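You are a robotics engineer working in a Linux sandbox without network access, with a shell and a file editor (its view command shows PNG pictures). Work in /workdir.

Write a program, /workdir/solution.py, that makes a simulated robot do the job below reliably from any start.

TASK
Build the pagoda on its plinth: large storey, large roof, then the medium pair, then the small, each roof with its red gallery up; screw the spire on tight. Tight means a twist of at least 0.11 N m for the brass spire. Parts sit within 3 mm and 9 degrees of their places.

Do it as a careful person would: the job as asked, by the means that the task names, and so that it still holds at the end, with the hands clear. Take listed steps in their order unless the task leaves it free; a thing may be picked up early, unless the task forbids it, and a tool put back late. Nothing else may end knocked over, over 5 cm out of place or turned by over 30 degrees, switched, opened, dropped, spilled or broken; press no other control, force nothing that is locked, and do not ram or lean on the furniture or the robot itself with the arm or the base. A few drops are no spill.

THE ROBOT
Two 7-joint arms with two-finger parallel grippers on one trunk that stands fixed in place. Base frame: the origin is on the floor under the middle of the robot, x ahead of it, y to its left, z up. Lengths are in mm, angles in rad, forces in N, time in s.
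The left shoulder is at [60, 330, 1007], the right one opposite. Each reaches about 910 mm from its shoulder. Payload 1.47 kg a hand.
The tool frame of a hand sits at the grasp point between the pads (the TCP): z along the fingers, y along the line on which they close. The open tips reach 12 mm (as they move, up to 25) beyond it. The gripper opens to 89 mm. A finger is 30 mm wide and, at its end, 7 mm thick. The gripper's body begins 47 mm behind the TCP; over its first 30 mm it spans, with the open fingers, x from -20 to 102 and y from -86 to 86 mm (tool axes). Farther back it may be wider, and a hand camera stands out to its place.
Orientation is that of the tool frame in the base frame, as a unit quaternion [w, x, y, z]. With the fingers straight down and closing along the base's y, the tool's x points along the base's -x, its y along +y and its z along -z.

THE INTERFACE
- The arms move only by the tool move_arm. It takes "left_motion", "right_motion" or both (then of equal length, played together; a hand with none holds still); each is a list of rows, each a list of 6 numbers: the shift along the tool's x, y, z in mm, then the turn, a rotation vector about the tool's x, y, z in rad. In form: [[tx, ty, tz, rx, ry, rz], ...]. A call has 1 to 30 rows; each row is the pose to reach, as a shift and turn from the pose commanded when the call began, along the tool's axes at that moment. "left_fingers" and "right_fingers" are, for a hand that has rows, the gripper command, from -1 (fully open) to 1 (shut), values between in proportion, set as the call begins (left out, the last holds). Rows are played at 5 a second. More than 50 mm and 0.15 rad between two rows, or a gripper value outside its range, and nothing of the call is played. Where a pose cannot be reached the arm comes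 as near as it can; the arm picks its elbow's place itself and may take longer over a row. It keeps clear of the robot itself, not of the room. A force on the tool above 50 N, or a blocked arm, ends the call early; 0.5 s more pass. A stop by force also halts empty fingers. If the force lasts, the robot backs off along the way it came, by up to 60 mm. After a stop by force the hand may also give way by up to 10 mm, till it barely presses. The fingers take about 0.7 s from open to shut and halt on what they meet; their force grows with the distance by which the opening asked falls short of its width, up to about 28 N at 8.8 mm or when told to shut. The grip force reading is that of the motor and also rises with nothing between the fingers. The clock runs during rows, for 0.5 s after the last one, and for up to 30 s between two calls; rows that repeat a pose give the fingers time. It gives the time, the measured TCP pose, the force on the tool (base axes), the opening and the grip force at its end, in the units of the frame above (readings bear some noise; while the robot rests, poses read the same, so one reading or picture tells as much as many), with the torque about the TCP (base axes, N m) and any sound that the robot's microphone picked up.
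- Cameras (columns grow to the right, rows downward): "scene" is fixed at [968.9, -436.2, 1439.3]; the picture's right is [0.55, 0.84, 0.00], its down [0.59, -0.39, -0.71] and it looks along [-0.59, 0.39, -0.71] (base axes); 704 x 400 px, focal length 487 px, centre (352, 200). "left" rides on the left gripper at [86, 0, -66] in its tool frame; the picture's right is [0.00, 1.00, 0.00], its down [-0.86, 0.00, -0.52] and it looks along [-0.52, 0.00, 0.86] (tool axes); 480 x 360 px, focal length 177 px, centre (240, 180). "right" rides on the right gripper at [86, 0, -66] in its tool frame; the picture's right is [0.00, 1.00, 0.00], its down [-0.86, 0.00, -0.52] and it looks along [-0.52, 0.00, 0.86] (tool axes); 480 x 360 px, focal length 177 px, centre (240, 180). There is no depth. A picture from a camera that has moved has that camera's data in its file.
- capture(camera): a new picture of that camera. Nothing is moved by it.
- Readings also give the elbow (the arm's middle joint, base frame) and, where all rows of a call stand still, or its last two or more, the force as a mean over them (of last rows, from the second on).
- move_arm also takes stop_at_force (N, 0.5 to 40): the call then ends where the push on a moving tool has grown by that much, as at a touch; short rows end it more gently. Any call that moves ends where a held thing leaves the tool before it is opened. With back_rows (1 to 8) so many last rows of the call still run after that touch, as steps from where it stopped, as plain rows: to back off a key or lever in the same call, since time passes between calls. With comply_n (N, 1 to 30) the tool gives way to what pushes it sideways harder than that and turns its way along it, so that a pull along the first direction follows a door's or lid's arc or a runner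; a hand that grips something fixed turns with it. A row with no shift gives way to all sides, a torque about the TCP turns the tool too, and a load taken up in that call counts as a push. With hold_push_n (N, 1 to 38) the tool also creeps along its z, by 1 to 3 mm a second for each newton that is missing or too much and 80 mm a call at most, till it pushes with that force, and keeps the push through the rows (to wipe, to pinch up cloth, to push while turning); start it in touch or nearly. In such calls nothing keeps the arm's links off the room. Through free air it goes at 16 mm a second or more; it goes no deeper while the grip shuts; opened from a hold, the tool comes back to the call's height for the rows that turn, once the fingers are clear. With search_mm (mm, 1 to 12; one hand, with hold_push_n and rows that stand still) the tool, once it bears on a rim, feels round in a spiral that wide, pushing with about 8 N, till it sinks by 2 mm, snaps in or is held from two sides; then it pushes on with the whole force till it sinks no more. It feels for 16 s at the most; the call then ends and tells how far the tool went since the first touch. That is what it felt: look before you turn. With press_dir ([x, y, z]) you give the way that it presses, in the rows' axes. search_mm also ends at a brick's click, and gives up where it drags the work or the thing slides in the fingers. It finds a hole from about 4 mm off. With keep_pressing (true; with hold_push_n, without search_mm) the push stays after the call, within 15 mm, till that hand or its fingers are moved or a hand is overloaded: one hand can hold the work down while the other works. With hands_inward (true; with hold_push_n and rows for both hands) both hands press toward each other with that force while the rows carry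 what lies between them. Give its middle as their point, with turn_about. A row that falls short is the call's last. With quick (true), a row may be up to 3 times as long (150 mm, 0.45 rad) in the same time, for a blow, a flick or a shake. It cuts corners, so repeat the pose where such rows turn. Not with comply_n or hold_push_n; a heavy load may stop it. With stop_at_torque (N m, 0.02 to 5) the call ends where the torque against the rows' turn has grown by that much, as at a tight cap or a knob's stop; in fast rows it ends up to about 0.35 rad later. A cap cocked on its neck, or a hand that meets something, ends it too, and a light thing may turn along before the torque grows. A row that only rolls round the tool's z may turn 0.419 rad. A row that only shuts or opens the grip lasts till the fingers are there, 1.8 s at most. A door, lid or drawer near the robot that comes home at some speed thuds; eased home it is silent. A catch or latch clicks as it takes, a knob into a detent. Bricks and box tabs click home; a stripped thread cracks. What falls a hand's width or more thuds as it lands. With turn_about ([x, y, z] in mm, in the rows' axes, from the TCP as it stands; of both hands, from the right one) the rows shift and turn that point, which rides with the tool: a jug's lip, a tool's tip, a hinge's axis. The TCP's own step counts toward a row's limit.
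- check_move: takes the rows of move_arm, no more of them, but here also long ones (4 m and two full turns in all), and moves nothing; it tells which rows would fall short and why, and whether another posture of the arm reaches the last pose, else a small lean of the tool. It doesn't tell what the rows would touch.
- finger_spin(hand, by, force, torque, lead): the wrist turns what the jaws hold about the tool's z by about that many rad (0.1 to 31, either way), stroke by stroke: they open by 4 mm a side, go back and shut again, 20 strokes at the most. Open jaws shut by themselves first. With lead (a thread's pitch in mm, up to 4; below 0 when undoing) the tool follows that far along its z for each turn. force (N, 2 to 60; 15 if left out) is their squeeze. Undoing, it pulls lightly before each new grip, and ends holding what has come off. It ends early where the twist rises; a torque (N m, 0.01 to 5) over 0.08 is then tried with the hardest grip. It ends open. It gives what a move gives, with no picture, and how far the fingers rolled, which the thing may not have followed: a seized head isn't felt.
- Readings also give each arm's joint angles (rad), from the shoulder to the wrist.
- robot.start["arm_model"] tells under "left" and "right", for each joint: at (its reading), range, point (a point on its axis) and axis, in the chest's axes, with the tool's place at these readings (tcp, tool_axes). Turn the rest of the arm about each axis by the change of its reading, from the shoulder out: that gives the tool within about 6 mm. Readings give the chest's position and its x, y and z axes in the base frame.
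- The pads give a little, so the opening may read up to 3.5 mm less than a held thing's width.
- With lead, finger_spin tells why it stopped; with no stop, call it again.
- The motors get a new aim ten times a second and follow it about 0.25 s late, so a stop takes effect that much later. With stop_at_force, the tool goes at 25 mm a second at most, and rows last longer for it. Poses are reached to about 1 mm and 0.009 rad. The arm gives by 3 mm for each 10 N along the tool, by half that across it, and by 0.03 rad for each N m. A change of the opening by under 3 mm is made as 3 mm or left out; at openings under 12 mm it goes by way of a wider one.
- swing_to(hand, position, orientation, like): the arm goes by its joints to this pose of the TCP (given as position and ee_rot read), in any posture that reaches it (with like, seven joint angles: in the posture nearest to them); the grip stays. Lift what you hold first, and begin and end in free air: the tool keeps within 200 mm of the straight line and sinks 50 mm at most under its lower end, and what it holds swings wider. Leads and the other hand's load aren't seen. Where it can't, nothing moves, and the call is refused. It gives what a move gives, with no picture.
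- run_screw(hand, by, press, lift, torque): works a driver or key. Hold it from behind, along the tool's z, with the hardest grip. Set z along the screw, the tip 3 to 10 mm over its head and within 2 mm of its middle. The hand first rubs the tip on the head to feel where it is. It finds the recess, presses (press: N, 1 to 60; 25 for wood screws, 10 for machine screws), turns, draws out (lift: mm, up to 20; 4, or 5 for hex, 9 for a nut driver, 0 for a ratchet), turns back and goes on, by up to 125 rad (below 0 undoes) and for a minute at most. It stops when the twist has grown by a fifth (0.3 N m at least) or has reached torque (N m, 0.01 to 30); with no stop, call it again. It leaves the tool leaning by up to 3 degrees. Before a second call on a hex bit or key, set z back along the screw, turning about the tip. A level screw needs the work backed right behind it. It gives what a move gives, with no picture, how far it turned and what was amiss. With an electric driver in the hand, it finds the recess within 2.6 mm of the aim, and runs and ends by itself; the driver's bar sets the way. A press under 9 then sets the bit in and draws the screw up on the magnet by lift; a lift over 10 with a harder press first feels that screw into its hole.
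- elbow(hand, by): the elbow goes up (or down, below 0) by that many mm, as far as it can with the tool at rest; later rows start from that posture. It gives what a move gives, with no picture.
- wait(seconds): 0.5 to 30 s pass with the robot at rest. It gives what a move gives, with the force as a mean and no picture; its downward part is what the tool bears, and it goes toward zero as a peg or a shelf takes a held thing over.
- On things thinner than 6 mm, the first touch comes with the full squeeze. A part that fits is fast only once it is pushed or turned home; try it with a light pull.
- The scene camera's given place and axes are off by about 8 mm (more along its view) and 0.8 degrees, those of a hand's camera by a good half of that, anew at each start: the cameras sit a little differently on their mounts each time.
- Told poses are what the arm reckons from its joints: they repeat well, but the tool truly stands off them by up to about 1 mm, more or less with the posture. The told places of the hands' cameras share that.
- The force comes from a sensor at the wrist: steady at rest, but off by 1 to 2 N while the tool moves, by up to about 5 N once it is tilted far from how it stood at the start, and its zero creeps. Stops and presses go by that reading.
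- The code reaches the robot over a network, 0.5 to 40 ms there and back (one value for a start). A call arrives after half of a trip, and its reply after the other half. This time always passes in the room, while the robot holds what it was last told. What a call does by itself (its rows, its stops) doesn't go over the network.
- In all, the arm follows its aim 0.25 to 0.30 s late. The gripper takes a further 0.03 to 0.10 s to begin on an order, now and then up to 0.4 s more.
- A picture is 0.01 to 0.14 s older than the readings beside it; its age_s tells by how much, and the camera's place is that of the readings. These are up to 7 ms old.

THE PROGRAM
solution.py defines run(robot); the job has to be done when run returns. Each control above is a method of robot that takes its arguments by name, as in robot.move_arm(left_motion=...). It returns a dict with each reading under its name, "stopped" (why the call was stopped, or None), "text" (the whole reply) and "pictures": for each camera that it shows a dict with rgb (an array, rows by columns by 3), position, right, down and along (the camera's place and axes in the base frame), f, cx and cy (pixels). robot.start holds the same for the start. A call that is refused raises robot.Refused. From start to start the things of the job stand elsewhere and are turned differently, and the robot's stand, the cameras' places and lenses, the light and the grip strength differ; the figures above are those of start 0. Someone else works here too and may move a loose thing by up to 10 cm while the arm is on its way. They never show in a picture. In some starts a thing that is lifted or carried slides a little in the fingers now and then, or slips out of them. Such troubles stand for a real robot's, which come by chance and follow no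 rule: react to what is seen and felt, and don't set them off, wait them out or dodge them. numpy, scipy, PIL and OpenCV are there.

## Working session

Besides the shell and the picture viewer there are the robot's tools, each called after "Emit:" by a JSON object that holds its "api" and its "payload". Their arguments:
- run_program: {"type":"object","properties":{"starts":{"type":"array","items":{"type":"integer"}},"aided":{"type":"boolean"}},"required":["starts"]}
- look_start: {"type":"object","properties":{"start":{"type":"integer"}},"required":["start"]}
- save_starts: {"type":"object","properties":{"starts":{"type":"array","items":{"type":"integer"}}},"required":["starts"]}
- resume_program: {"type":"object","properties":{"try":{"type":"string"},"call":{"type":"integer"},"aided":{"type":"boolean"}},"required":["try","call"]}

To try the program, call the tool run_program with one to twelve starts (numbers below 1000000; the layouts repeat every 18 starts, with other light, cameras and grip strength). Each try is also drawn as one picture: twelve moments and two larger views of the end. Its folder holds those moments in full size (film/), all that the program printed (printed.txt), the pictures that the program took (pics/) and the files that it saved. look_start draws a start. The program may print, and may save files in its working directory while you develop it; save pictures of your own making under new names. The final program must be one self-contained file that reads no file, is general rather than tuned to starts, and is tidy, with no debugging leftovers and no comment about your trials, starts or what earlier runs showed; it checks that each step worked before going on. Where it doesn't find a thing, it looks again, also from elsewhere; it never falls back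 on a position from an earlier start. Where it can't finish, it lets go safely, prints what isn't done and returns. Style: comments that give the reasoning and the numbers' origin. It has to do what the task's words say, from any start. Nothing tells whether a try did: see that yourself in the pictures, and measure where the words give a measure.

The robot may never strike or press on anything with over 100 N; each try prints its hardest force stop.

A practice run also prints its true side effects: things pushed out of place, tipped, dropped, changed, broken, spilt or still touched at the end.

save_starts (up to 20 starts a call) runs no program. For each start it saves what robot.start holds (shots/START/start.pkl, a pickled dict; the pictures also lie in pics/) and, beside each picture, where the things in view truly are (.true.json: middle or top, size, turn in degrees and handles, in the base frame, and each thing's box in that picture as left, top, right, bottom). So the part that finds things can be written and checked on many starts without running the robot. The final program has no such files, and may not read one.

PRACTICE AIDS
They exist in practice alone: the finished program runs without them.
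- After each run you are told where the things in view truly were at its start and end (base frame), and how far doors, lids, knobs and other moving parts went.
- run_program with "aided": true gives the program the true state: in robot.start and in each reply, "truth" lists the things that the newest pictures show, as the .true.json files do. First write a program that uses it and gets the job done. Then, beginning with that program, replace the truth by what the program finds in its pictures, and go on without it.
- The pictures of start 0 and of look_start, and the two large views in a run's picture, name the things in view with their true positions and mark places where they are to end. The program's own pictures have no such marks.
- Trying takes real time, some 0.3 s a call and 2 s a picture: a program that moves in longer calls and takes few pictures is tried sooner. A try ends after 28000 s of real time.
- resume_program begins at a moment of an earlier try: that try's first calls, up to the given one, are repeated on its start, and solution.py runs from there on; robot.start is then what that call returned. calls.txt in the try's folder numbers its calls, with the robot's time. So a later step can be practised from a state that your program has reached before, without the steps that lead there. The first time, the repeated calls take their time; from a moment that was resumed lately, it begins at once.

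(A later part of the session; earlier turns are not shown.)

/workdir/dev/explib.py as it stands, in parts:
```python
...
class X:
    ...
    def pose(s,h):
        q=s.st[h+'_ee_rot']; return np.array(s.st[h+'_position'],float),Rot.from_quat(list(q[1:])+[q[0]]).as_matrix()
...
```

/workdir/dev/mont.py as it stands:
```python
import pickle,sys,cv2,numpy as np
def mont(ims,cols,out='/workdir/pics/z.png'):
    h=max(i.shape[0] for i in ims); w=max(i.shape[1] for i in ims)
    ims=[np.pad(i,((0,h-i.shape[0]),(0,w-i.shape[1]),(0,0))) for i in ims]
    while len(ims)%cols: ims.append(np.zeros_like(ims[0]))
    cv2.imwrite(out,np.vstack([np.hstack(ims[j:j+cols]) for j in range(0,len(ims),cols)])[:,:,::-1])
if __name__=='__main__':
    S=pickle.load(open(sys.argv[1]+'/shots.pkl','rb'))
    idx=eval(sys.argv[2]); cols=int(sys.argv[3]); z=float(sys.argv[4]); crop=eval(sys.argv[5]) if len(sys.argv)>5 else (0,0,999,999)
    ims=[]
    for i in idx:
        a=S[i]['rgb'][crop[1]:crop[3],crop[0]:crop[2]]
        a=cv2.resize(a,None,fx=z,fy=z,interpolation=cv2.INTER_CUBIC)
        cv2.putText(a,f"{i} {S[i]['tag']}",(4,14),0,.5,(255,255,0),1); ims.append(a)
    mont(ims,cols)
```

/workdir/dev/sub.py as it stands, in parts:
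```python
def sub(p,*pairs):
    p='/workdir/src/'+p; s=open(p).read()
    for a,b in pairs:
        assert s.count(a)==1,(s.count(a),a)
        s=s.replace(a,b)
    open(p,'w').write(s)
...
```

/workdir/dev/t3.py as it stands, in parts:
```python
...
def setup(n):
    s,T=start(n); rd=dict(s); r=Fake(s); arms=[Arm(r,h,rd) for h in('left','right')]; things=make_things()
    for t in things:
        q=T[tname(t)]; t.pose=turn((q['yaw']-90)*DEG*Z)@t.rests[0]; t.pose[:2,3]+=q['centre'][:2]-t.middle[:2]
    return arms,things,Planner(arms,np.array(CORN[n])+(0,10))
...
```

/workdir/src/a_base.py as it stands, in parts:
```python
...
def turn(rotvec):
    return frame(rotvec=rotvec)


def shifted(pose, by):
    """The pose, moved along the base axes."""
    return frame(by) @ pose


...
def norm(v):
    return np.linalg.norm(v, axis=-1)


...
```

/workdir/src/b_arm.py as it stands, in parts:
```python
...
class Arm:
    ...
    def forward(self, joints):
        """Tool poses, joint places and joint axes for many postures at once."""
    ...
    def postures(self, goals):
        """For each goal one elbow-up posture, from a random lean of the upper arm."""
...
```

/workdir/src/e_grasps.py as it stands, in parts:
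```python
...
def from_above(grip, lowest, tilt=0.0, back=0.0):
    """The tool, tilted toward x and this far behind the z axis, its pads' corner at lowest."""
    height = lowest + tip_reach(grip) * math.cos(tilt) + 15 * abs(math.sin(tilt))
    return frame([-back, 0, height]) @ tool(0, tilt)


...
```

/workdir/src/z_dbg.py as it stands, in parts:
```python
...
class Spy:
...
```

```bash
cd /workdir; cat src/f_job.py src/z_dbg.py
```

```text
# ---- The job

MOUNT_DOUBT = (5, 5, 5, 0.01, 0.01, 0.01)
ON_TABLE = (4, 4, 0.7, 0.004, 0.004, 0.1)
IN_HAND = (3, 1, 3, 0.003, 0.08, 0.003)  # the pads leave it free to slide and to pivot
SEEN = 0.33  # a true fit scores 0.45 to 0.8
STROKE = 4.6  # rad; the wrist rolls 6.1 in all
TIGHT = 0.145  # N m; 0.11 is asked, the reading is good to 0.02, the plinth slides at 0.2


def settled(thing, pose):
    """The pose, put exactly into the nearest of the ways in which the thing rests."""
    rest = min(thing.rests, key=lambda one: abs(one[2, 2] - pose[2, 2]))
    twist = pose[:3, :3] @ rest[:3, :3].T
    level = turn(math.atan2(twist[1, 0], twist[0, 0]) * Z) @ rest
    level[:2, 3] = pose[:2, 3]
    return level


class Job:
    def __init__(self, robot):
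        self.robot = robot
        readings = dict(robot.start)
        self.arms = [Arm(robot, side, readings) for side in ("left", "right")]
        self.mounts = {name: Estimate(np.eye(4), MOUNT_DOUBT)
                       for name in ("scene", "left", "right")}
        self.calibrated = set()
        self.pagoda, *self.loose = make_things()
        self.spire = self.loose[-1]
        self.tiers = [(10, POST_TOP), (88, 22)]  # widths and tops of the pagoda's bulk
        self.planner = self.region = None

    # Looking

    def look(self, arm=None):
        name = arm.side if arm else "scene"
        return View(self.robot.capture(camera=name)["pictures"][name], self.mounts[name], arm)

    @property
    def things(self):
        return [thing for thing in (self.pagoda, *self.loose) if thing.pose is not None]

    def measure(self, views, thing, doubt=IN_HAND):
        """Refine a thing's pose from the views; False if it isn't near where it was."""
        if thing.holder:
            thing.set(thing.pose, doubt)
        else:
            thing.set(settled(thing, thing.pose), ON_TABLE)
        sightings = [sight(view, thing, self.things) for view in views]
        note(self, sightings)  #DBG
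        if min(sighting.quality for sighting in sightings) < SEEN:
            log('  NOT SEEN', thing.name, [round(s.quality, 2) for s in sightings])  #DBG
            return False
        adjust([(sighting, thing) for sighting in sightings])
        report(self, thing, sightings)  #DBG
        return max(np.median(np.abs(one.misses(thing.pose)[0])) for one in sightings) < 1

    def overlook(self, centre, arm=None):
        """Take three pictures from above, the hand turned by 60 degrees between them."""
        routes, costs = [], []
        for heading, (x, y) in itertools.product(
                range(0, 360, 45), ((0, 0), (-90, 0), (-60, 120), (-60, -120))):
            above = frame([centre[0] + x, centre[1] + y, TABLE_Z + 270], heading * DEG * Z)
            routes.append([above @ frame([0, -40, 0]) @ tool(-55 * DEG, 0),
                           above @ frame([-50, 0, 0]) @ tool(0, 25 * DEG),
                           above @ frame([0, 40, 0]) @ tool(55 * DEG, 0)])
            costs.append(math.hypot(x, y) / 150)
        self.mark_obstacles()
        if arm:
            _, choice = self.planner.take(self.planner.options(arm, routes, costs, arm.opening, 9))
        else:
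            arm, choice = self.planner.begin(routes, costs, FULL_OPENING)
        views = []
        for pose in routes[choice]:
            arm.go(pose, opening=FULL_OPENING, rest=1)
            views.append(self.look(arm))
        return views

    def calibrate(self, arm):
        """Find how the cameras truly sit: only then do turned views agree on the things."""
        views = self.overlook(self.pagoda.middle, arm) + [self.look()]
        for thing in self.things:
            thing.set(settled(thing, thing.pose), (10, 10, 0.5, 0.002, 0.002, 0.1))
        pairs = [(sight(view, thing, self.things, (8, 8, 4, 0.01, 0.01, 0.08)), thing)
                 for view in views for thing in self.things]
        note(self, [s for s, _ in pairs])  #DBG
        pairs = [pair for pair in pairs if pair[0].quality > 0.42 and pair[0].showing > 0.5]
        mounts = self.mounts[arm.side], self.mounts["scene"]
        for _ in range(2):  # the second time without things that were misread or moved
            for mount in mounts:
                mount.set(mount.pose, MOUNT_DOUBT)
            adjust(pairs, mounts)
            log('  calib', len(pairs), 'mount', between(np.eye(4), mounts[0].pose) * [1, 1, 1, 1e3, 1e3, 1e3], np.sqrt(np.diag(mounts[0].covariance))[:3], 'res', np.percentile([np.median(np.abs(one.misses(thing.pose)[0])) for one, thing in pairs], [50, 90, 100]))  #DBG
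            pairs = [(one, thing) for one, thing in pairs
                     if np.median(np.abs(one.misses(thing.pose)[0])) < 0.7]
        if np.diag(mounts[0].covariance).max() > 1:
            raise Trouble(f"the {arm.side} camera could not be calibrated")
        self.calibrated.add(arm)

    def adopt(self, found):
        for thing, sighting in found.items():
            thing.set(settled(thing, sighting.pose), ON_TABLE)

    def search(self, thing):
        """Look for a lost thing all over the table, from one place after another."""
        def pictures():
            yield [self.look(), self.look(self.planner.active)]
            for y in (250, 500, 100, 750):
                try:
                    yield self.overlook(self.region[0] + (200, y))[::2] + [self.look()]
                except NoWay:
                    continue

        for views in pictures():
            known = [other for other in self.things if other is not thing]
            found = find_things(views, [thing], self.region, known, tumbled=True)
            log('  search', thing.name, np.sort(find_things.table[0])[::-1][:3])  #DBG
            if found:
                return self.adopt(found)
        raise Trouble(f"the {thing.name} is not to be found")

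    def survey(self):
        pictures = self.robot.start["pictures"]
        views = [View(pictures[arm.side], self.mounts[arm.side], arm) for arm in self.arms]
        views.append(View(pictures["scene"], self.mounts["scene"]))
        align(views[2], views[:2])
        corner = find_corner(views)
        self.region = np.array([corner - 30, corner + (450, 900)])
        self.planner = Planner(self.arms, corner)
        self.adopt(find_things(views, [self.pagoda, *self.loose], self.region))
        log('corner', corner, 'found', len(self.things))  #DBG
        self.mark_obstacles()
        self.planner.park(self.arms[1])
        for thing in (self.pagoda, *self.loose):
            if thing.pose is None:
                self.search(thing)
        self.calibrate(self.planner.active)

    # Moving parts

    def mark_obstacles(self, but=None):
        self.planner.loose = [part.bounds for part in self.loose
                              if part is not but and part.pose is not None]
        if self.pagoda.pose is not None:
            self.planner.pagoda = [(self.pagoda.pose, (width / 2, width / 2, top))
                                   for width, top in self.tiers]

    def plan(self, part, ways, opening, pagoda_from):
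        """Bring an arm with a calibrated camera to the start of the best of the ways."""
        while True:
            self.mark_obstacles(but=part)
            grips, costs, routes = zip(*ways())
            arm, choice = self.planner.begin(routes, costs, opening, pagoda_from)
            if arm in self.calibrated:
                return arm, grips[choice], routes[choice]
            self.calibrate(arm)

    def pick(self, arm, part, grasp, planned):
        """Come down on the part, looking twice on the way as it may be moved, and grip it."""
        part.pose = planned @ np.linalg.inv(grasp)
        for height in (100, 32):
            arm.go(shifted(part.pose @ grasp, height * Z), opening=part.grip + SPARE, rest=1)
            if not self.measure([self.look(arm)], part):
                raise Lost(part)
            part.pose = settled(part, part.pose)
            change = between(planned, part.pose @ grasp)
            if norm(change[:3]) > 10 or norm(change[3:]) > 0.2:
                raise Trouble(f"the {part.name} has moved")
        goal = part.pose @ grasp
        arm.go(shifted(goal, 28 * Z), goal, step=5, stop_at_force=5)
        arm.set_fingers(0)
        log('  grip', arm.opening, arm.read('grip_force'))  #DBG
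        if abs(arm.opening - part.grip) > 1.8:  # the widths lie 2.7 mm or more apart
            arm.set_fingers(part.grip + SPARE)
            raise Lost(part)
        log('  off', between(goal, arm.pose) * [1, 1, 1, 57, 57, 57])  #DBG
        pivot = between(goal, arm.pose) * (1, 0, 1, 0, 1, 0)  # the pads square the rest
        part.holder, part.pose = arm, np.linalg.inv(grasp @ frame(pivot[:3], pivot[3:]))

    def aim(self, arm, part, foot):
        """Measure the held part and the pagoda in the same two pictures; returns the post's foot."""
        views = []
        facing = np.linalg.inv(self.pagoda.pose) @ foot
        for pose in viewpoints(part, foot):
            arm.go(pose @ np.linalg.inv(part.pose), rest=1)
            views.append(self.look(arm))
        if not self.measure(views, self.pagoda):
            raise Lost(self.pagoda)
        gripped = part.pose
        if not self.measure(views[1:], part):
            raise Trouble(f"the {part.name} sits askew in the fingers")
        if norm(between(gripped, part.pose)[3:]) < 1.2 * DEG:  # then it has not pivoted at all
            part.pose = gripped
            self.measure(views[1:], part, (3, 1, 3, 0.003, 0.003, 0.003))
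        # The post is plumb, and what is measured best is the place of its top.
        top = apply(self.pagoda.pose, POST_TOP * Z)
        foot = settled(self.pagoda, self.pagoda.pose @ facing)
        foot[:3, 3] = top - POST_TOP * Z
        return foot

    def lower(self, arm, part, foot, height, step, force=4):
        """Lower the held part along the post; returns the height at which it ends."""
        stopped = arm.move(shifted(foot, height * Z) @ np.linalg.inv(part.pose),
                           step=step, stop_at_force=force)
        log('   lower', height, '->', round((arm.pose @ part.pose - foot)[2, 3], 1), arm.read('contact_force'), "STOP" if stopped else "")  #DBG
        if abs(arm.opening - part.grip) > 3:
            raise Lost(part)
        return (arm.pose @ part.pose - foot)[2, 3]

    def thread(self, arm, part, foot):
        """Slowly over stud and taper (they end at 162), briskly down, slowly onto the seat."""
        seat = self.pagoda.height
        for twist, force in ((0, 4), (3, 6), (-3, 6), (0, 9)):
            twisted = foot @ turn(twist * DEG * Z)
            height = self.lower(arm, part, twisted, 157, 1.5, force)
            if height < 159:
                break
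            if height > POST_TOP - 4:  # it stands on the stud: the hole was missed
                return False
            arm.go(shifted(arm.pose, 3 * Z))
        else:
            return False
        for force in (4, 7):
            if height > seat + 8:
                height = self.lower(arm, part, twisted, seat + 5, 5, force)
        return height < seat + 10 and self.lower(arm, part, twisted, seat - 3, 1) < seat + 2

    def perch(self, arm, part, foot):
        """Set the spire on the stud; it sinks 4 mm before the thread begins."""
        for aside in ((0, 0), (1.5, 0), (-1.5, 0), (0, 1.5), (0, -1.5)):
            moved = foot @ frame([*aside, 0])
            arm.go(shifted(moved, (POST_TOP + 3) * Z) @ np.linalg.inv(part.pose))
            if self.lower(arm, part, moved, POST_TOP - 8, 0.7, 3) < POST_TOP - 2.5:
                return True
            arm.go(shifted(arm.pose, 3 * Z))
        return False

    def place(self, part):
        """Fetch the part, put it on the post and check that it sits there."""
        arm, grasp, route = self.plan(part, lambda: routes_to_post(part, self.pagoda),
                                      part.grip + SPARE, 5)
        self.pick(arm, part, grasp, route[1])
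        arm.go(shifted(arm.pose, 20 * Z), step=8)
        arm.go(route[2])
        foot = settled(self.pagoda, route[-1] @ np.linalg.inv(grasp))
        for _ in range(3):
            foot = self.aim(arm, part, foot)
            above = shifted(foot, CARRY * Z) @ np.linalg.inv(part.pose)
            arm.go(above, shifted(above, (POST_TOP + 5 - CARRY) * Z), step=15, rest=1)
            log('  over', between(shifted(above, (POST_TOP + 5 - CARRY) * Z), arm.pose) * [1, 1, 1, 57, 57, 57], arm.read('contact_force')); p0 = arm.pose; arm.call('wait', seconds=0.5); log('  creep', between(p0, arm.pose) * [1, 1, 1, 57, 57, 57], arm.read('contact_force'))  #DBG
            if (self.perch if part is self.spire else self.thread)(arm, part, foot):
                break
            arm.go(above, step=5, stop_at_force=4)
        else:
            raise Trouble(f"the {part.name} does not go onto the post")
        arm.set_fingers(part.grip + SPARE)
        part.holder, part.pose = None, arm.pose @ part.pose
        if part is self.spire:
            arm.go(arm.pose @ frame(-70 * Z), step=15)
        else:
            arm.go(above, step=20, rest=1)
        self.check_seated(self.look(arm), part)

    def check_seated(self, view, part):
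        self.measure([view], self.pagoda)
        part.set(part.pose, (2, 2, 2, 0.02, 0.02, 0.05))
        sighting = sight(view, part, self.things)
        note(self, [sighting])  #DBG
        off = between(self.pagoda.pose @ frame(self.pagoda.height * Z), sighting.pose)
        log('  seated', round(sighting.quality, 2), off[:3])  #DBG
        if sighting.quality < SEEN or norm(off[:2]) > 3 or abs(off[2]) > 8:
            raise Lost(part)
        self.loose.remove(part)
        if part is not self.spire:
            self.pagoda.shape.add(part.shape, self.pagoda.height)
            self.tiers += [(part.width, self.pagoda.height + 4),
                           (part.grip, self.pagoda.height + part.height)]
            self.pagoda.height += part.height

    def rise(self, arm):
        arm.go(shifted(arm.pose, max(0, TABLE_Z + 290 - arm.pose[2, 3]) * Z), step=25)

    # Screwing

    def screw(self):
        def ways():
            for foot in quarter_turns(settled(self.pagoda, self.pagoda.pose), 18):
                low = shifted(foot, self.pagoda.height * Z) @ from_above(self.spire.grip, 6.5)
                yield None, 0, [shifted(low, 85 * Z)] + [
                    low @ turn(STROKE * k / 3 * Z) for k in range(4)]

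        self.tiers += [(26, POST_TOP + 18), (15, POST_TOP + 68)]
        self.rise(self.planner.active)
        arm, _, route = self.plan(None, ways, 42, 0)
        arm.go(route[0], opening=42, rest=1)
        if not self.measure([self.look(arm)], self.pagoda):
            raise Lost(self.pagoda)
        begin = route[1].copy()
        begin[:2, 3] = apply(self.pagoda.pose, POST_TOP * Z)[:2]
        arm.go(shifted(begin, 80 * Z), begin, step=5, stop_at_force=4)
        for stroke in range(10):
            zero = self.robot.wait(seconds=0.5)
            arm.set_fingers(0)
            f = self.robot.wait(seconds=0.5)
            push = (np.array(f[arm.side + '_contact_force']) - zero[arm.side + '_contact_force']) @ arm.pose[:3, :3]
            w = arm.opening
            stopped = arm.roll(STROKE, 0.2, lead=1, stop_at_torque=0.07)
            turned = between(begin, arm.pose)[5] % (2 * math.pi)
            log('  stroke', w, push, round(turned, 2), arm.read('torque')[2], (stopped or '')[:60])  #DBG
            arm.set_fingers(38)
            arm.roll(-turned, 0.4)
            arm.go(begin)
            if stopped:
                break
        for grip in range(3):
            self.measure([self.look(arm)], self.pagoda)
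            zero = self.robot.wait(seconds=0.5)
            arm.set_fingers(0)
            if arm.opening > 25.4:
                arm.set_fingers(38)
                arm.roll(0.31, 0.2)
                arm.set_fingers(0)
            twists = []
            for _ in range(8):
                arm.roll(0.04, 0.04, rest=3)
                twists.append(arm.read("torque")[2] - zero[arm.side + '_torque'][2])
                if sum(twist >= TIGHT for twist in twists) >= 2:
                    break
            log('  tighten', arm.opening, np.array(twists), (arm.read('contact_force') - zero[arm.side + '_contact_force']) @ arm.pose[:3, :3])  #DBG
            arm.set_fingers(38)
            if sum(twist >= TIGHT for twist in twists) >= 2:
                break
        self.measure([self.look(arm)], self.pagoda)
        self.rise(arm)

    def build(self):
        self.survey()
        while self.loose:
            part = self.loose[0]
            log(part.name)  #DBG
            for _ in range(4):
                try:
                    self.place(part)
                    break
                except Trouble as trouble:
                    log('TROUBLE', trouble)  #DBG
                    arm = self.planner.active
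                    if part.holder and abs(arm.opening - part.grip) < 3:
                        raise
                    if part.holder:
                        part.holder, part.pose = None, None
                    self.rise(arm)
                    self.search(part)
        self.screw()


def run(robot):
    robot = Spy(robot)  #DBG
    job = Job(robot)
    try:
        job.build()
    except (Trouble, robot.Refused) as trouble:
        print("Not finished:", trouble)
    finally:  #DBG
        robot.dump()  #DBG


import pickle, time
np.set_printoptions(precision=2, suppress=True, linewidth=200)
LOG, NOTES, BRIEF = [], [], []
def log(*a):
    line = ' '.join(str(v) for v in a)
    LOG.append('%3d %4.0f ' % (Spy.calls, Spy.t) + line)
    if any(k in line for k in ('TROUBLE', 'tighten', 'NOT SEEN', 'refused')): print(LOG[-1][:170])
class Spy:
    calls, t, T = 0, 0, {}
    def __init__(s, r):
        s.r, s.start, s.Refused, s.pics = r, r.start, r.Refused, []
        Spy.T.update({t['name']: t for t in r.start.get('truth', [])})
    def __getattr__(s, n):
        def f(**kw):
            o = getattr(s.r, n)(**kw); Spy.calls += 1; Spy.t = o.get('t', Spy.t)
            Spy.T.update({t['name']: t for t in o.get('truth') or []})
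            if n != 'capture':
                x = [l for l in o['text'].split('\n') if l and not l.startswith(('left_', 'right_', 't:', 'chest', 'left joints', 'right joints')) and 'mean' not in l and 'as much as was asked' not in l]
                if x: log('     >', n, ' | '.join(x)[:260])
            return o
        return f
    def dump(s):
        open('log.txt', 'w').write('\n'.join(LOG) + '\n')
        pickle.dump(NOTES, open('notes.pkl', 'wb')); print('calls', Spy.calls, 't', Spy.t, 'cpu', round(time.process_time()))
def note(job, sightings):
    for g in sightings:
        v = g.view
        if not hasattr(v, 'rec'):
            v.rec = dict(rgb=v.rgb.astype(np.uint8), f=v.f, centre=v.centre, told=v.told, hand=v.hand, cover=v.cover, cam=[k for k, m in job.mounts.items() if m is v.mount][0])
    NOTES.append([dict(view=g.view.rec, mount=g.view.mount.pose, name=g.thing.name, held=bool(g.thing.holder), pose=g.pose, prior=g.thing.pose, quality=g.quality, showing=g.showing, call=Spy.calls, height=job.pagoda.height, truth=dict(Spy.T), others=[(t.name, t.pose, bool(t.holder)) for t in job.things]) for g in sightings])
def report(job, thing, sightings):
    name = {'plinth': 'pagoda plinth', 'spire': 'brass spire'}.get(thing.name) or thing.name.replace(' ', ' pagoda ')
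    pose = sightings[-1].view.hand @ thing.pose if thing.holder else thing.pose
    c = apply(pose, (92.5 if thing is job.pagoda else thing.height / 2) * Z); t = Spy.T.get(name)
    p = NOTES[-1][0]['prior']
    log('  saw', thing.name, np.array([s.quality for s in sightings]), 'res', np.array([np.median(np.abs(s.misses(thing.pose)[0])) for s in sightings]), 'moved', (thing.pose - p)[:3, 3].round(1), (Rotation.from_matrix(thing.pose[:3, :3] @ p[:3, :3].T).as_rotvec() / DEG).round(1), *(('err', (c - t['centre']).round(1)) if t else ()))
```

```bash
cd /workdir; python3 - <<'E'
import sys; sys.path.insert(0,'dev')
from sub import *
sub('z_dbg.py',("            o = getattr(s.r, n)(**kw); Spy.calls += 1;", "            if Spy.calls > 900 or time.time() - Spy.born > 3000: raise KeyboardInterrupt('DBG cap')\n            o = getattr(s.r, n)(**kw); Spy.calls += 1;"),
 ("    calls, t, T = 0, 0, {}", "    calls, t, T, born = 0, 0, {}, time.time()"))
E
cat dev/sub.py; cat dev/t3.py; sed -n 1,40p dev/data.py; ls runs | tail -8; ls runs/015_start2; tail -45 runs/015_start2/log.txt | cut -c1-230
```

```text
def sub(p,*pairs):
    p='/workdir/src/'+p; s=open(p).read()
    for a,b in pairs:
        assert s.count(a)==1,(s.count(a),a)
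        s=s.replace(a,b)
    open(p,'w').write(s)
def cut(p,a,b,new):
    p='/workdir/src/'+p; s=open(p).read(); i=s.index(a); j=s.index(b,i+1) if b else len(s)
    open(p,'w').write(s[:i]+new+s[j:])
import sys; sys.path.insert(0,'/workdir/dev')
import data; from data import *
CORN=[(426,-380),(480,-335),(428,-385),(378,-285),(478,-285),(378,-185),(278,-335),(378,-335),(378,-285),(478,-335),(328,-335),(478,-235),(378,-185),(478,-235),(428,-185),(378,-235),(378,-185),(378,-235)]
class Fake:
    class Refused(Exception): pass
    def __init__(s,st): s.start=st
    def swing_to(s,hand,position,orientation,like): return {'stopped':None,hand+'_position':position,hand+'_ee_rot':orientation,hand+'_joint angles':like}
def setup(n):
    s,T=start(n); rd=dict(s); r=Fake(s); arms=[Arm(r,h,rd) for h in('left','right')]; things=make_things()
    for t in things:
        q=T[tname(t)]; t.pose=turn((q['yaw']-90)*DEG*Z)@t.rests[0]; t.pose[:2,3]+=q['centre'][:2]-t.middle[:2]
    return arms,things,Planner(arms,np.array(CORN[n])+(0,10))
if __name__=='__main__':
  last=[]
  data.log=lambda *a: last.append(a)
  for n in eval(sys.argv[1]):
    arms,(B,*parts),pl=setup(n); out=[]; t0=time.time()
    pl.park(arms[1]); out.append('park %d %.1f'%(last[-1][2]//6*20,last[-1][3]))
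    for i,p in enumerate(parts):
        pl.loose=[q.bounds for q in parts[i+1:]]; pl.pagoda=[(B.pose,[5,5,185])]+[(B.pose,[q.width/2,q.width/2,22+sum(k.height for k in parts[:j])-(12 if q.grip<q.width and j else 0)]) for j,q in enumerate([B]+parts[:i])]
        W=routes_to_post(p,B)
        try:
            arm,c=pl.begin([w[2] for w in W],[w[1] for w in W],p.grip+SPARE,3); out.append('%s%-2d %.1f'%(arm.side[0].upper(),c,last[-1][3]))
        except NoWay: out.append('NONE   ')
        B.height+=p.height
    print('%2d'%n,' | '.join(out),'%.0fs'%(time.time()-t0),flush=True)
import pickle,json,numpy as np
def start(n):
    s=pickle.load(open(f'/workdir/shots/{n}/start.pkl','rb'))
    T={t['name']:t for c in('scene','left','right') for t in (lambda j:j if isinstance(j,list) else j['things'])(json.load(open(f'/workdir/shots/{n}/pics/000_{c}.true.json')))}
    return s,T
import glob,time,cv2,sys
from mont import mont
np.set_printoptions(precision=2,suppress=True,linewidth=200)
for _f in sorted(glob.glob('/workdir/src/*.py')): exec(compile(open(_f).read(),_f,'exec'))
def tname(t): return {'plinth':'pagoda plinth','spire':'brass spire'}.get(t.name) or t.name.replace(' ',' pagoda ')
def draw(view,sights,z=3,crop=None):
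    im=cv2.resize(view.rgb.astype(np.uint8),None,fx=z,fy=z,interpolation=cv2.INTER_CUBIC); al=[]
    for s in sights:
        px=s.project(s.pose[None],s.edges)[0][0]; al.append(px)
        for u in px: cv2.circle(im,tuple(np.round((u+.5)*z-.5).astype(int).tolist()),1,(0,255,0),-1)
        if len(px): cv2.putText(im,'%s %.2f'%(s.thing.name[:9],s.quality),tuple((px.min(0)*z).astype(int).tolist()),0,.5,(0,255,255),1)
    if crop:
        c=np.concatenate(al+[view.centre[None]*1.0] if not sum(map(len,al)) else al); c=((c.min(0)+c.max(0))/2*z).astype(int); c=np.clip(c-crop//2,0,np.array(im.shape[1::-1])-crop); im=im[c[1]:c[1]+crop,c[0]:c[0]+crop]
    return im
class FA:
    def __init__(s,st,h):
        q=st[h+'_ee_rot']; s.pose=frame(st[h+'_position'],Rotation.from_quat(q[1:]+q[:1]).as_rotvec()); s.opening=st[h+'_width']
def mkview(S,mounts): return View(S,mounts[S['cam']],FA(S['st'],S['cam']) if S['cam']!='scene' else None)
def place(t,T):
    q=T[tname(t)]; t.pose=turn((q['yaw']-90)*DEG*Z)@t.rests[0]; t.pose[:2,3]+=q['centre'][:2]-t.middle[:2]; t.set(t.pose,(5,5,.7,.004,.004,.1)); t.holder=None
def review(n,mount=None):
    r=n['view']; t=r['told']
    v=View(dict(rgb=r['rgb'],f=r['f'],cx=r['centre'][0]+.5,cy=r['centre'][1]+.5,position=t[:3,3],right=t[:3,0],down=t[:3,1],along=t[:3,2]),mount or Estimate(n['mount'],MOUNT_DOUBT))
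    v.hand,v.cover=r['hand'],r['cover']; return v
_W={}
def world(n):
    h=n['height']
    if h not in _W:
        th=make_things()
        for t in th[1:7]:
            if th[0].height<h: th[0].shape.add(t.shape,th[0].height); th[0].height+=t.height
        _W[h]=th
    import copy
    D={t.name:copy.copy(t) for t in _W[h]}; o=[]
    for name,p,held in n['others']: D[name].pose=p; D[name].holder=held or None; o.append(D[name])
012_start5
013_start5
014_start0
014_start3
015_start1
015_start2
015_start3
015_start4
calls.txt
film.png
log.txt
notes.pkl
printed.txt
solution.py
149  249   plan right 21 0.35 [ 0.48 -0.09 -0.34  2.1   0.54  1.15  1.42]
154  256   saw small roof [0.82] res [0.13] moved [0.1 0.3 0.4] [ 0.1 -0.1 -0.3] err [-0.  -0.3 -0.1]
156  257   saw small roof [0.79] res [0.15] moved [-0.4  0.1  0.4] [ 0.1 -0.   0.1] err [-0.4 -0.1 -0.1]
158  261   grip 28.1 27.9
158  261   off [-0.17 -0.54 -0.34  0.22  0.24 -0.1 ]
164  267   saw plinth [0.61 0.67] res [0.33 0.34] moved [ 0.8 -0.  -0.4] [ 0.1 -0.3 -0.2] err [ 0.5  0.1 -0.9]
164  267   saw small roof [0.81] res [0.13] moved [-0.1 -0.1 -0.5] [-0.1 -0.2 -0. ] err [0.3 0.5 0.5]
164  267   saw small roof [0.81] res [0.12] moved [-0.  -0.1 -0.5] [-0.1 -0.  -0. ] err [0.3 0.4 0.5]
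165  270   over [ 0.14 -0.23 -0.42  0.15  0.05 -0.06] [ 0.4  0.1 -0.6]
166  271   creep [-0.15  0.16  0.2   0.   -0.    0.  ] [ 0.5  0.2 -0.7]
167  276    lower 157 -> 157.2 [ 0.5 -0.1 -0.5] 
168  278    lower 150 -> 153.6 [0.3 0.2 0.2] STOP
171  280   saw plinth [0.66] res [0.26] moved [-0.5  0.1  0.1] [ 0.1  0.1 -0.1] err [ 0.5  0.2 -0.4]
171  280   seated 0.82 [-0.31  0.09  0.26]
171  280 spire
171  280   plan right 13 0.35 [ 1.08  0.68 -0.51  1.01  0.46  1.56  1.29]
175  286   saw spire [0.6] res [0.3] moved [ 0.9 -0.8  0. ] [-0.  -0.   0.5] err [-0.2  0.2  0.2]
177  288   saw spire [0.7] res [0.28] moved [-0.1  0.3 -0. ] [-0.  -0.  -0.1] err [-0.3  0.4  0.2]
179  291   grip 26.0 28.1
179  291   off [-0.32 -0.32 -0.11  0.14  0.15  0.33]
185  300   saw plinth [0.56 0.64] res [0.39 0.3 ] moved [ 0.1  0.1 -0.3] [-0.2 -0.2  0.4] err [ 0.2  0.9 -0.8]
185  300   saw spire [0.7] res [0.26] moved [ 0.5 -0.2 -1. ] [-0.  -2.4  0.2] err [ 0.2 -0.1 -0.4]
186  304   over [ 0.29  0.58  0.12  0.06 -0.   -0.05] [ 0.4  0.  -0.7]
187  305   creep [ 0.1   0.05  0.09 -0.11  0.11 -0.03] [ 0.4  0.  -0.6]
189  308    lower 177.0 -> 183.8 [0.1 0.2 0.6] STOP
192  312    lower 177.0 -> 184.8 [0.1 0.2 0.3] STOP
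195  317    lower 177.0 -> 180.0 [ 0.7 -0.5  0.9] STOP
198  320   saw plinth [0.63] res [0.32] moved [0.1 1.1 0.1] [-0.1 -0.2  0.1] err [-0.7  0.7 -0.4]
198  320   seated 0.57 [ 1.   -1.52  2.75]
199  322   plan right 14 0.69 [ 0.77  0.46 -0.56  1.26  0.24  1.49 -1.69]
204  330   saw plinth [0.53] res [0.32] moved [ 0.2 -0.4 -0. ] [ 0.3 -0.2  0.1] err [-0.5 -0.2 -0.5]
209  345   stroke 25.3 [-0.02  1.49 -0.21] 4.6 0.01 
216  360   stroke 25.5 [ 0.09  1.52 -0.2 ] 4.61 0.02 
223  376   stroke 25.5 [ 0.51 -1.41  0.1 ] 4.6 0.03 
230  392   stroke 24.8 [-0.18 -1.55  0.2 ] 4.61 0.0 
237  406   stroke 25.5 [ 0.14  1.97 -0.6 ] 4.6 0.0 
244  419      > move_arm stopped in row 13 (right hand): the torque grew by the amount asked; the commanded pose is now the measured one
244  419   stroke 26.0 [-0.07 -1.84 -0.1 ] 2.38 -0.07 stopped in row 13 (right hand): the torque grew by the amoun
248  423   saw plinth [0.5] res [0.33] moved [-1.4 -1.3  0.3] [ -0.   -0.  -17.8] err [ 0.4 -0.  -0.2]
261  440   tighten 24.8 [ 0.07  0.06  0.1  -0.02  0.03  0.06  0.02  0.03] [ 0.45 -1.37 -0.09]
263  441   saw plinth [0.54] res [0.32] moved [-1.8  1.3  0.1] [  0.1   0.1 -11.5] err [-0.3  0.1 -0.4]
273  455   tighten 24.8 [ 0.02  0.08  0.02  0.05 -0.01  0.03  0.07  0.05] [-1.26 -2.05  0.12]
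275  456   saw plinth [0.53] res [0.38] moved [ 0.2 -1.2  0.1] [  0.1   0.  -15. ] err [-0.2 -0.1 -0.4]
283  467   tighten 24.8 [0.06 0.01 0.05 0.1  0.23 0.21] [-0.28  0.01  0.1 ]
285  468   saw plinth [0.56] res [0.32] moved [ 1.1 -0.9  0.1] [ 0.1  0.  -9. ] err [-0.1 -0.  -0.4]
```

```bash
cd /workdir; cat runs/015_start2/printed.txt | cut -c1-200 | tail; sed -n 1,12p runs/015_start2/calls.txt | cut -c1-160; cat > dev/t4.py <<'E'
import sys; sys.path.insert(0,'/workdir/dev')
from t3 import *
for n in range(18):
    arms,(B,*parts),pl=setup(n); out=[]
    low=shifted(B.pose,176*Z)@from_above(25.3,6.5)
    for arm in arms:
        d=low[:3,3]-arm.shoulder
        goals=np.array([low@turn(k*.3*Z) for k in range(21) for _ in range(20)])
        j=arm.postures(goals); p=arm.forward(j)[0]; ok=norm((p-goals)[:,:3,3])<2
        out.append('%s sh %s dist %.0f elbow %.2f'%(arm.side,arm.shoulder.round(),norm(d[:2]),j[ok,3].max() if ok.any() else 0))
    print(n,B.pose[:2,3].round(),*out)
print(arms[0].limits, arms[0].points, arms[0].tcp)
E
OMP_NUM_THREADS=1 python3 dev/t4.py
```

```text
261  440   tighten 24.8 [ 0.07  0.06  0.1  -0.02  0.03  0.06  0.02  0.03] [ 0.45 -1.37 -0.09]
273  455   tighten 24.8 [ 0.02  0.08  0.02  0.05 -0.01  0.03  0.07  0.05] [-1.26 -2.05  0.12]
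283  467   tighten 24.8 [0.06 0.01 0.05 0.1  0.23 0.21] [-0.28  0.01  0.1 ]
calls 286 t 469.8 cpu 39
1 10.6 s swing_to
2 11.7 s swing_to
3 12.9 s swing_to
4 14.3 s swing_to
5 15.6 s swing_to
6 16.5 s move_arm
7 16.5 s capture
8 19.1 s move_arm
9 19.2 s capture
10 21.8 s move_arm
11 21.8 s capture
12 21.9 s capture
0 [ 603. -128.] left sh [  60.  330. 1007.] dist 710 elbow 0.00 right sh [  60. -330. 1007.] dist 579 elbow 1.56
1 [682. -41.] left sh [  60.  330. 1007.] dist 724 elbow 0.00 right sh [  60. -330. 1007.] dist 686 elbow 0.64
2 [ 607. -115.] left sh [  60.  330. 1007.] dist 705 elbow 0.00 right sh [  60. -330. 1007.] dist 588 elbow 1.51
3 [582. -12.] left sh [  60.  330. 1007.] dist 624 elbow 1.29 right sh [  60. -330. 1007.] dist 611 elbow 1.38
4 [660.   0.] left sh [  60.  330. 1007.] dist 685 elbow 0.67 right sh [  60. -330. 1007.] dist 685 elbow 0.67
5 [578. 150.] left sh [  60.  330. 1007.] dist 548 elbow 1.71 right sh [  60. -330. 1007.] dist 706 elbow 0.00
6 [470. -55.] left sh [  60.  330. 1007.] dist 562 elbow 1.64 right sh [  60. -330. 1007.] dist 494 elbow 1.94
7 [ 574. -100.] left sh [  60.  330. 1007.] dist 670 elbow 0.89 right sh [  60. -330. 1007.] dist 563 elbow 1.64
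8 [567. -14.] left sh [  60.  330. 1007.] dist 613 elbow 1.37 right sh [  60. -330. 1007.] dist 597 elbow 1.46
9 [ 662. -100.] left sh [  60.  330. 1007.] dist 740 elbow 0.00 right sh [  60. -330. 1007.] dist 644 elbow 1.14
10 [510. -49.] left sh [  60.  330. 1007.] dist 588 elbow 1.51 right sh [  60. -330. 1007.] dist 530 elbow 1.79
11 [640.  62.] left sh [  60.  330. 1007.] dist 639 elbow 1.19 right sh [  60. -330. 1007.] dist 700 elbow 0.00
12 [577. 120.] left sh [  60.  330. 1007.] dist 558 elbow 1.66 right sh [  60. -330. 1007.] dist 685 elbow 0.66
13 [683.  66.] left sh [  60.  330. 1007.] dist 677 elbow 0.81 right sh [  60. -330. 1007.] dist 738 elbow 0.00
14 [623. 217.] left sh [  60.  330. 1007.] dist 574 elbow 1.58 right sh [  60. -330. 1007.] dist 785 elbow 0.00
15 [535.  64.] left sh [  60.  330. 1007.] dist 544 elbow 1.73 right sh [  60. -330. 1007.] dist 617 elbow 1.34
16 [559. 119.] left sh [  60.  330. 1007.] dist 542 elbow 1.74 right sh [  60. -330. 1007.] dist 671 elbow 0.88
17 [580.  23.] left sh [  60.  330. 1007.] dist 604 elbow 1.42 right sh [  60. -330. 1007.] dist 628 elbow 1.26
[[-3.05  3.05]
 [-2.02  2.06]
 [-3.05  3.05]
 [-0.05  3.16]
 [-3.05  3.05]
 [-1.66  3.11]
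 [-3.05  3.05]] [[ 60.  330.    0. ]
 [ 60.  330.    0. ]
 [ -1.  487.6 239.3]
 [ 35.7 461.3 266.1]
 [291.7 237.  352.3]
 [291.7 237.  352.3]
 [345.7 183.6 255.2]] [[ -1.   -0.   -0.  345.6]
 [ -0.    1.    0.  183.7]
 [  0.    0.   -1.  105.4]
 [  0.    0.    0.    1. ]]
```

View /workdir/runs/015_start2/film.png

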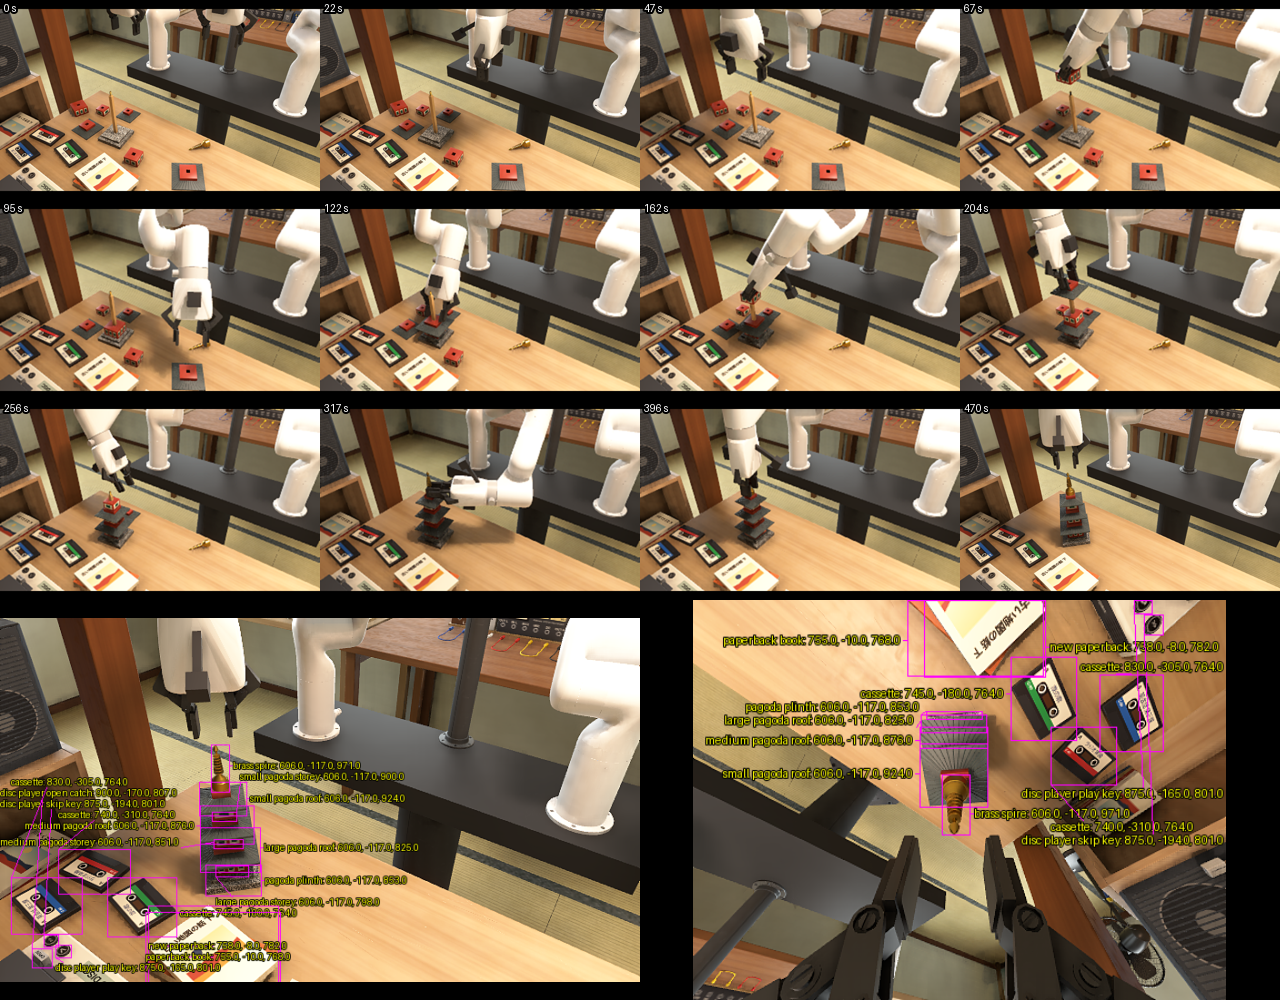

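```bash
cd /workdir; cat dev/show.py; ls -la runs/015_start4; grep -n -m1 -B14 -A6 TROUBLE runs/015_start4/log.txt | cut -c1-200; sed -n 40,70p dev/data.py; cat dev/t1.py
```

```text
import sys; sys.path.insert(0,'/workdir/dev')
from data import *
N=pickle.load(open(sys.argv[1]+'/notes.pkl','rb')); calls=eval(sys.argv[2]); z=float(sys.argv[3]); crop=int(sys.argv[4]); ims=[]
for grp in N:
    for n in grp:
        if n['call'] in calls and (len(sys.argv)<7 or sys.argv[6] in n['name']):
            g=resight(n,refine=False); ims.append(draw(g.view,[g],z,crop or None))
mont(ims,int(sys.argv[5]))
total 2064
drwxr-xr-x  2 agent agent    4096 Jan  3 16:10 .
drwxr-xr-x 20 agent agent    4096 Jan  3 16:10 ..
-rw-r--r--  1 agent agent  394773 Jan  1  1970 calls.txt
-rw-r--r--  1 agent agent 1473374 Jan  1  1970 film.png
-rw-r--r--  1 agent agent  164624 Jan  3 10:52 printed.txt
-rw-r--r--  1 agent agent   64542 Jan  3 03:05 solution.py
    for name,p,held in n['others']: D[name].pose=p; D[name].holder=held or None; o.append(D[name])
    return D[n['name']],o
def resight(n,mount=None,refine=True):
    v=review(n,mount); t,o=world(n); t.set(n['prior'],IN_HAND if n['held'] else ON_TABLE)
    g=Sighting(v,t,n['pose'],(3,3,3,.02,.02,.05),o); g.quality=n['quality']
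    return g.refine() if refine else g
import sys; sys.path.insert(0,'/workdir/dev')
from data import *
things=make_things()
for n in eval(sys.argv[1]):
    s,T=start(n); t0=time.time(); rd=dict(s)
    class R: start=s
    V=[View(p,Estimate(np.eye(4),np.ones(6)),Arm(R,c,rd) if c!='scene' else None) for c,p in s['pictures'].items()]
    align(V[0],V[1:]); c=find_corner(V); b=T.get('new paperback'); 
    F=find_things(V,things,[c-30,c+(420,900)]); tb=find_things.table
    out=[]
    for i,t in enumerate(things):
        e=norm(apply(F[t].pose,t.height/2*Z)[:2]-T[tname(t)]['centre'][:2]) if t in F else 999
        r=np.sort(tb[i])[::-1]; out.append('%s %2.0f %.1f/%.1f%s'%(t.name[0]+t.name.split()[-1][:2],e,r[0],r[1],'!!!' if e>35 else ''))
    print('%2d'%n,c,c-(np.array(b['centre'][:2])-(330,377)) if b else '',' | '.join(out),'%.1fs'%(time.time()-t0))grep: runs/015_start4/log.txt: No such file or directory
```

```bash
cd /workdir; grep -n "DBG cap" src/z_dbg.py | cut -c1-120; sed -n 1,60p dev/e6.py | cut -c1-170; cp -r src /workdir/dev/src_015
```

```text
17:            if Spy.calls > 900 or time.time() - Spy.born > 3000: raise KeyboardInterrupt('DBG cap')
def run(robot):
    e=E(robot); L,R=e.arms; arm=L
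    def tr():
        o=robot.capture(camera='scene'); T={t['name']:t for t in o['truth']}
        return (T['brass spire']['yaw']-T['pagoda plinth']['yaw']+180)%360-180,T['pagoda plinth']['yaw'],T['brass spire']['centre']
    def roll(a,n,dz=0,rest=0,**kw):
        rows=[[0,0,dz*k/n,0,0,a*k/n] for k in range(1,n+1)]
        o=arm.call('move_arm',left_motion=rows+[rows[-1]]*rest,**kw)
    roll(0,2,-6); roll(-1.5,5)
    for z,ph,w in((968,0,0),(968,.3,0),(968,0,22)):
        c=tr()[2]
        p=arm.pose@turn(ph*Z); p[:3,3]=[c[0],c[1],z]; arm.move(p); arm.move(p); arm.set_fingers(w)
        print('z',arm.pose[:3,3],'w',w,arm.opening,arm.read('grip_force'),end=': ')
        for i in range(12):
            roll(.06,1,rest=3); print(int(arm.read('torque')[2]*100),end=' ')
            if i%4==3: r=tr(); print('(%d,%d,%.1f)'%(r[0],r[1],arm.opening),end=' ')
        print(arm.read('contact_force'))
        arm.set_fingers(38)
```

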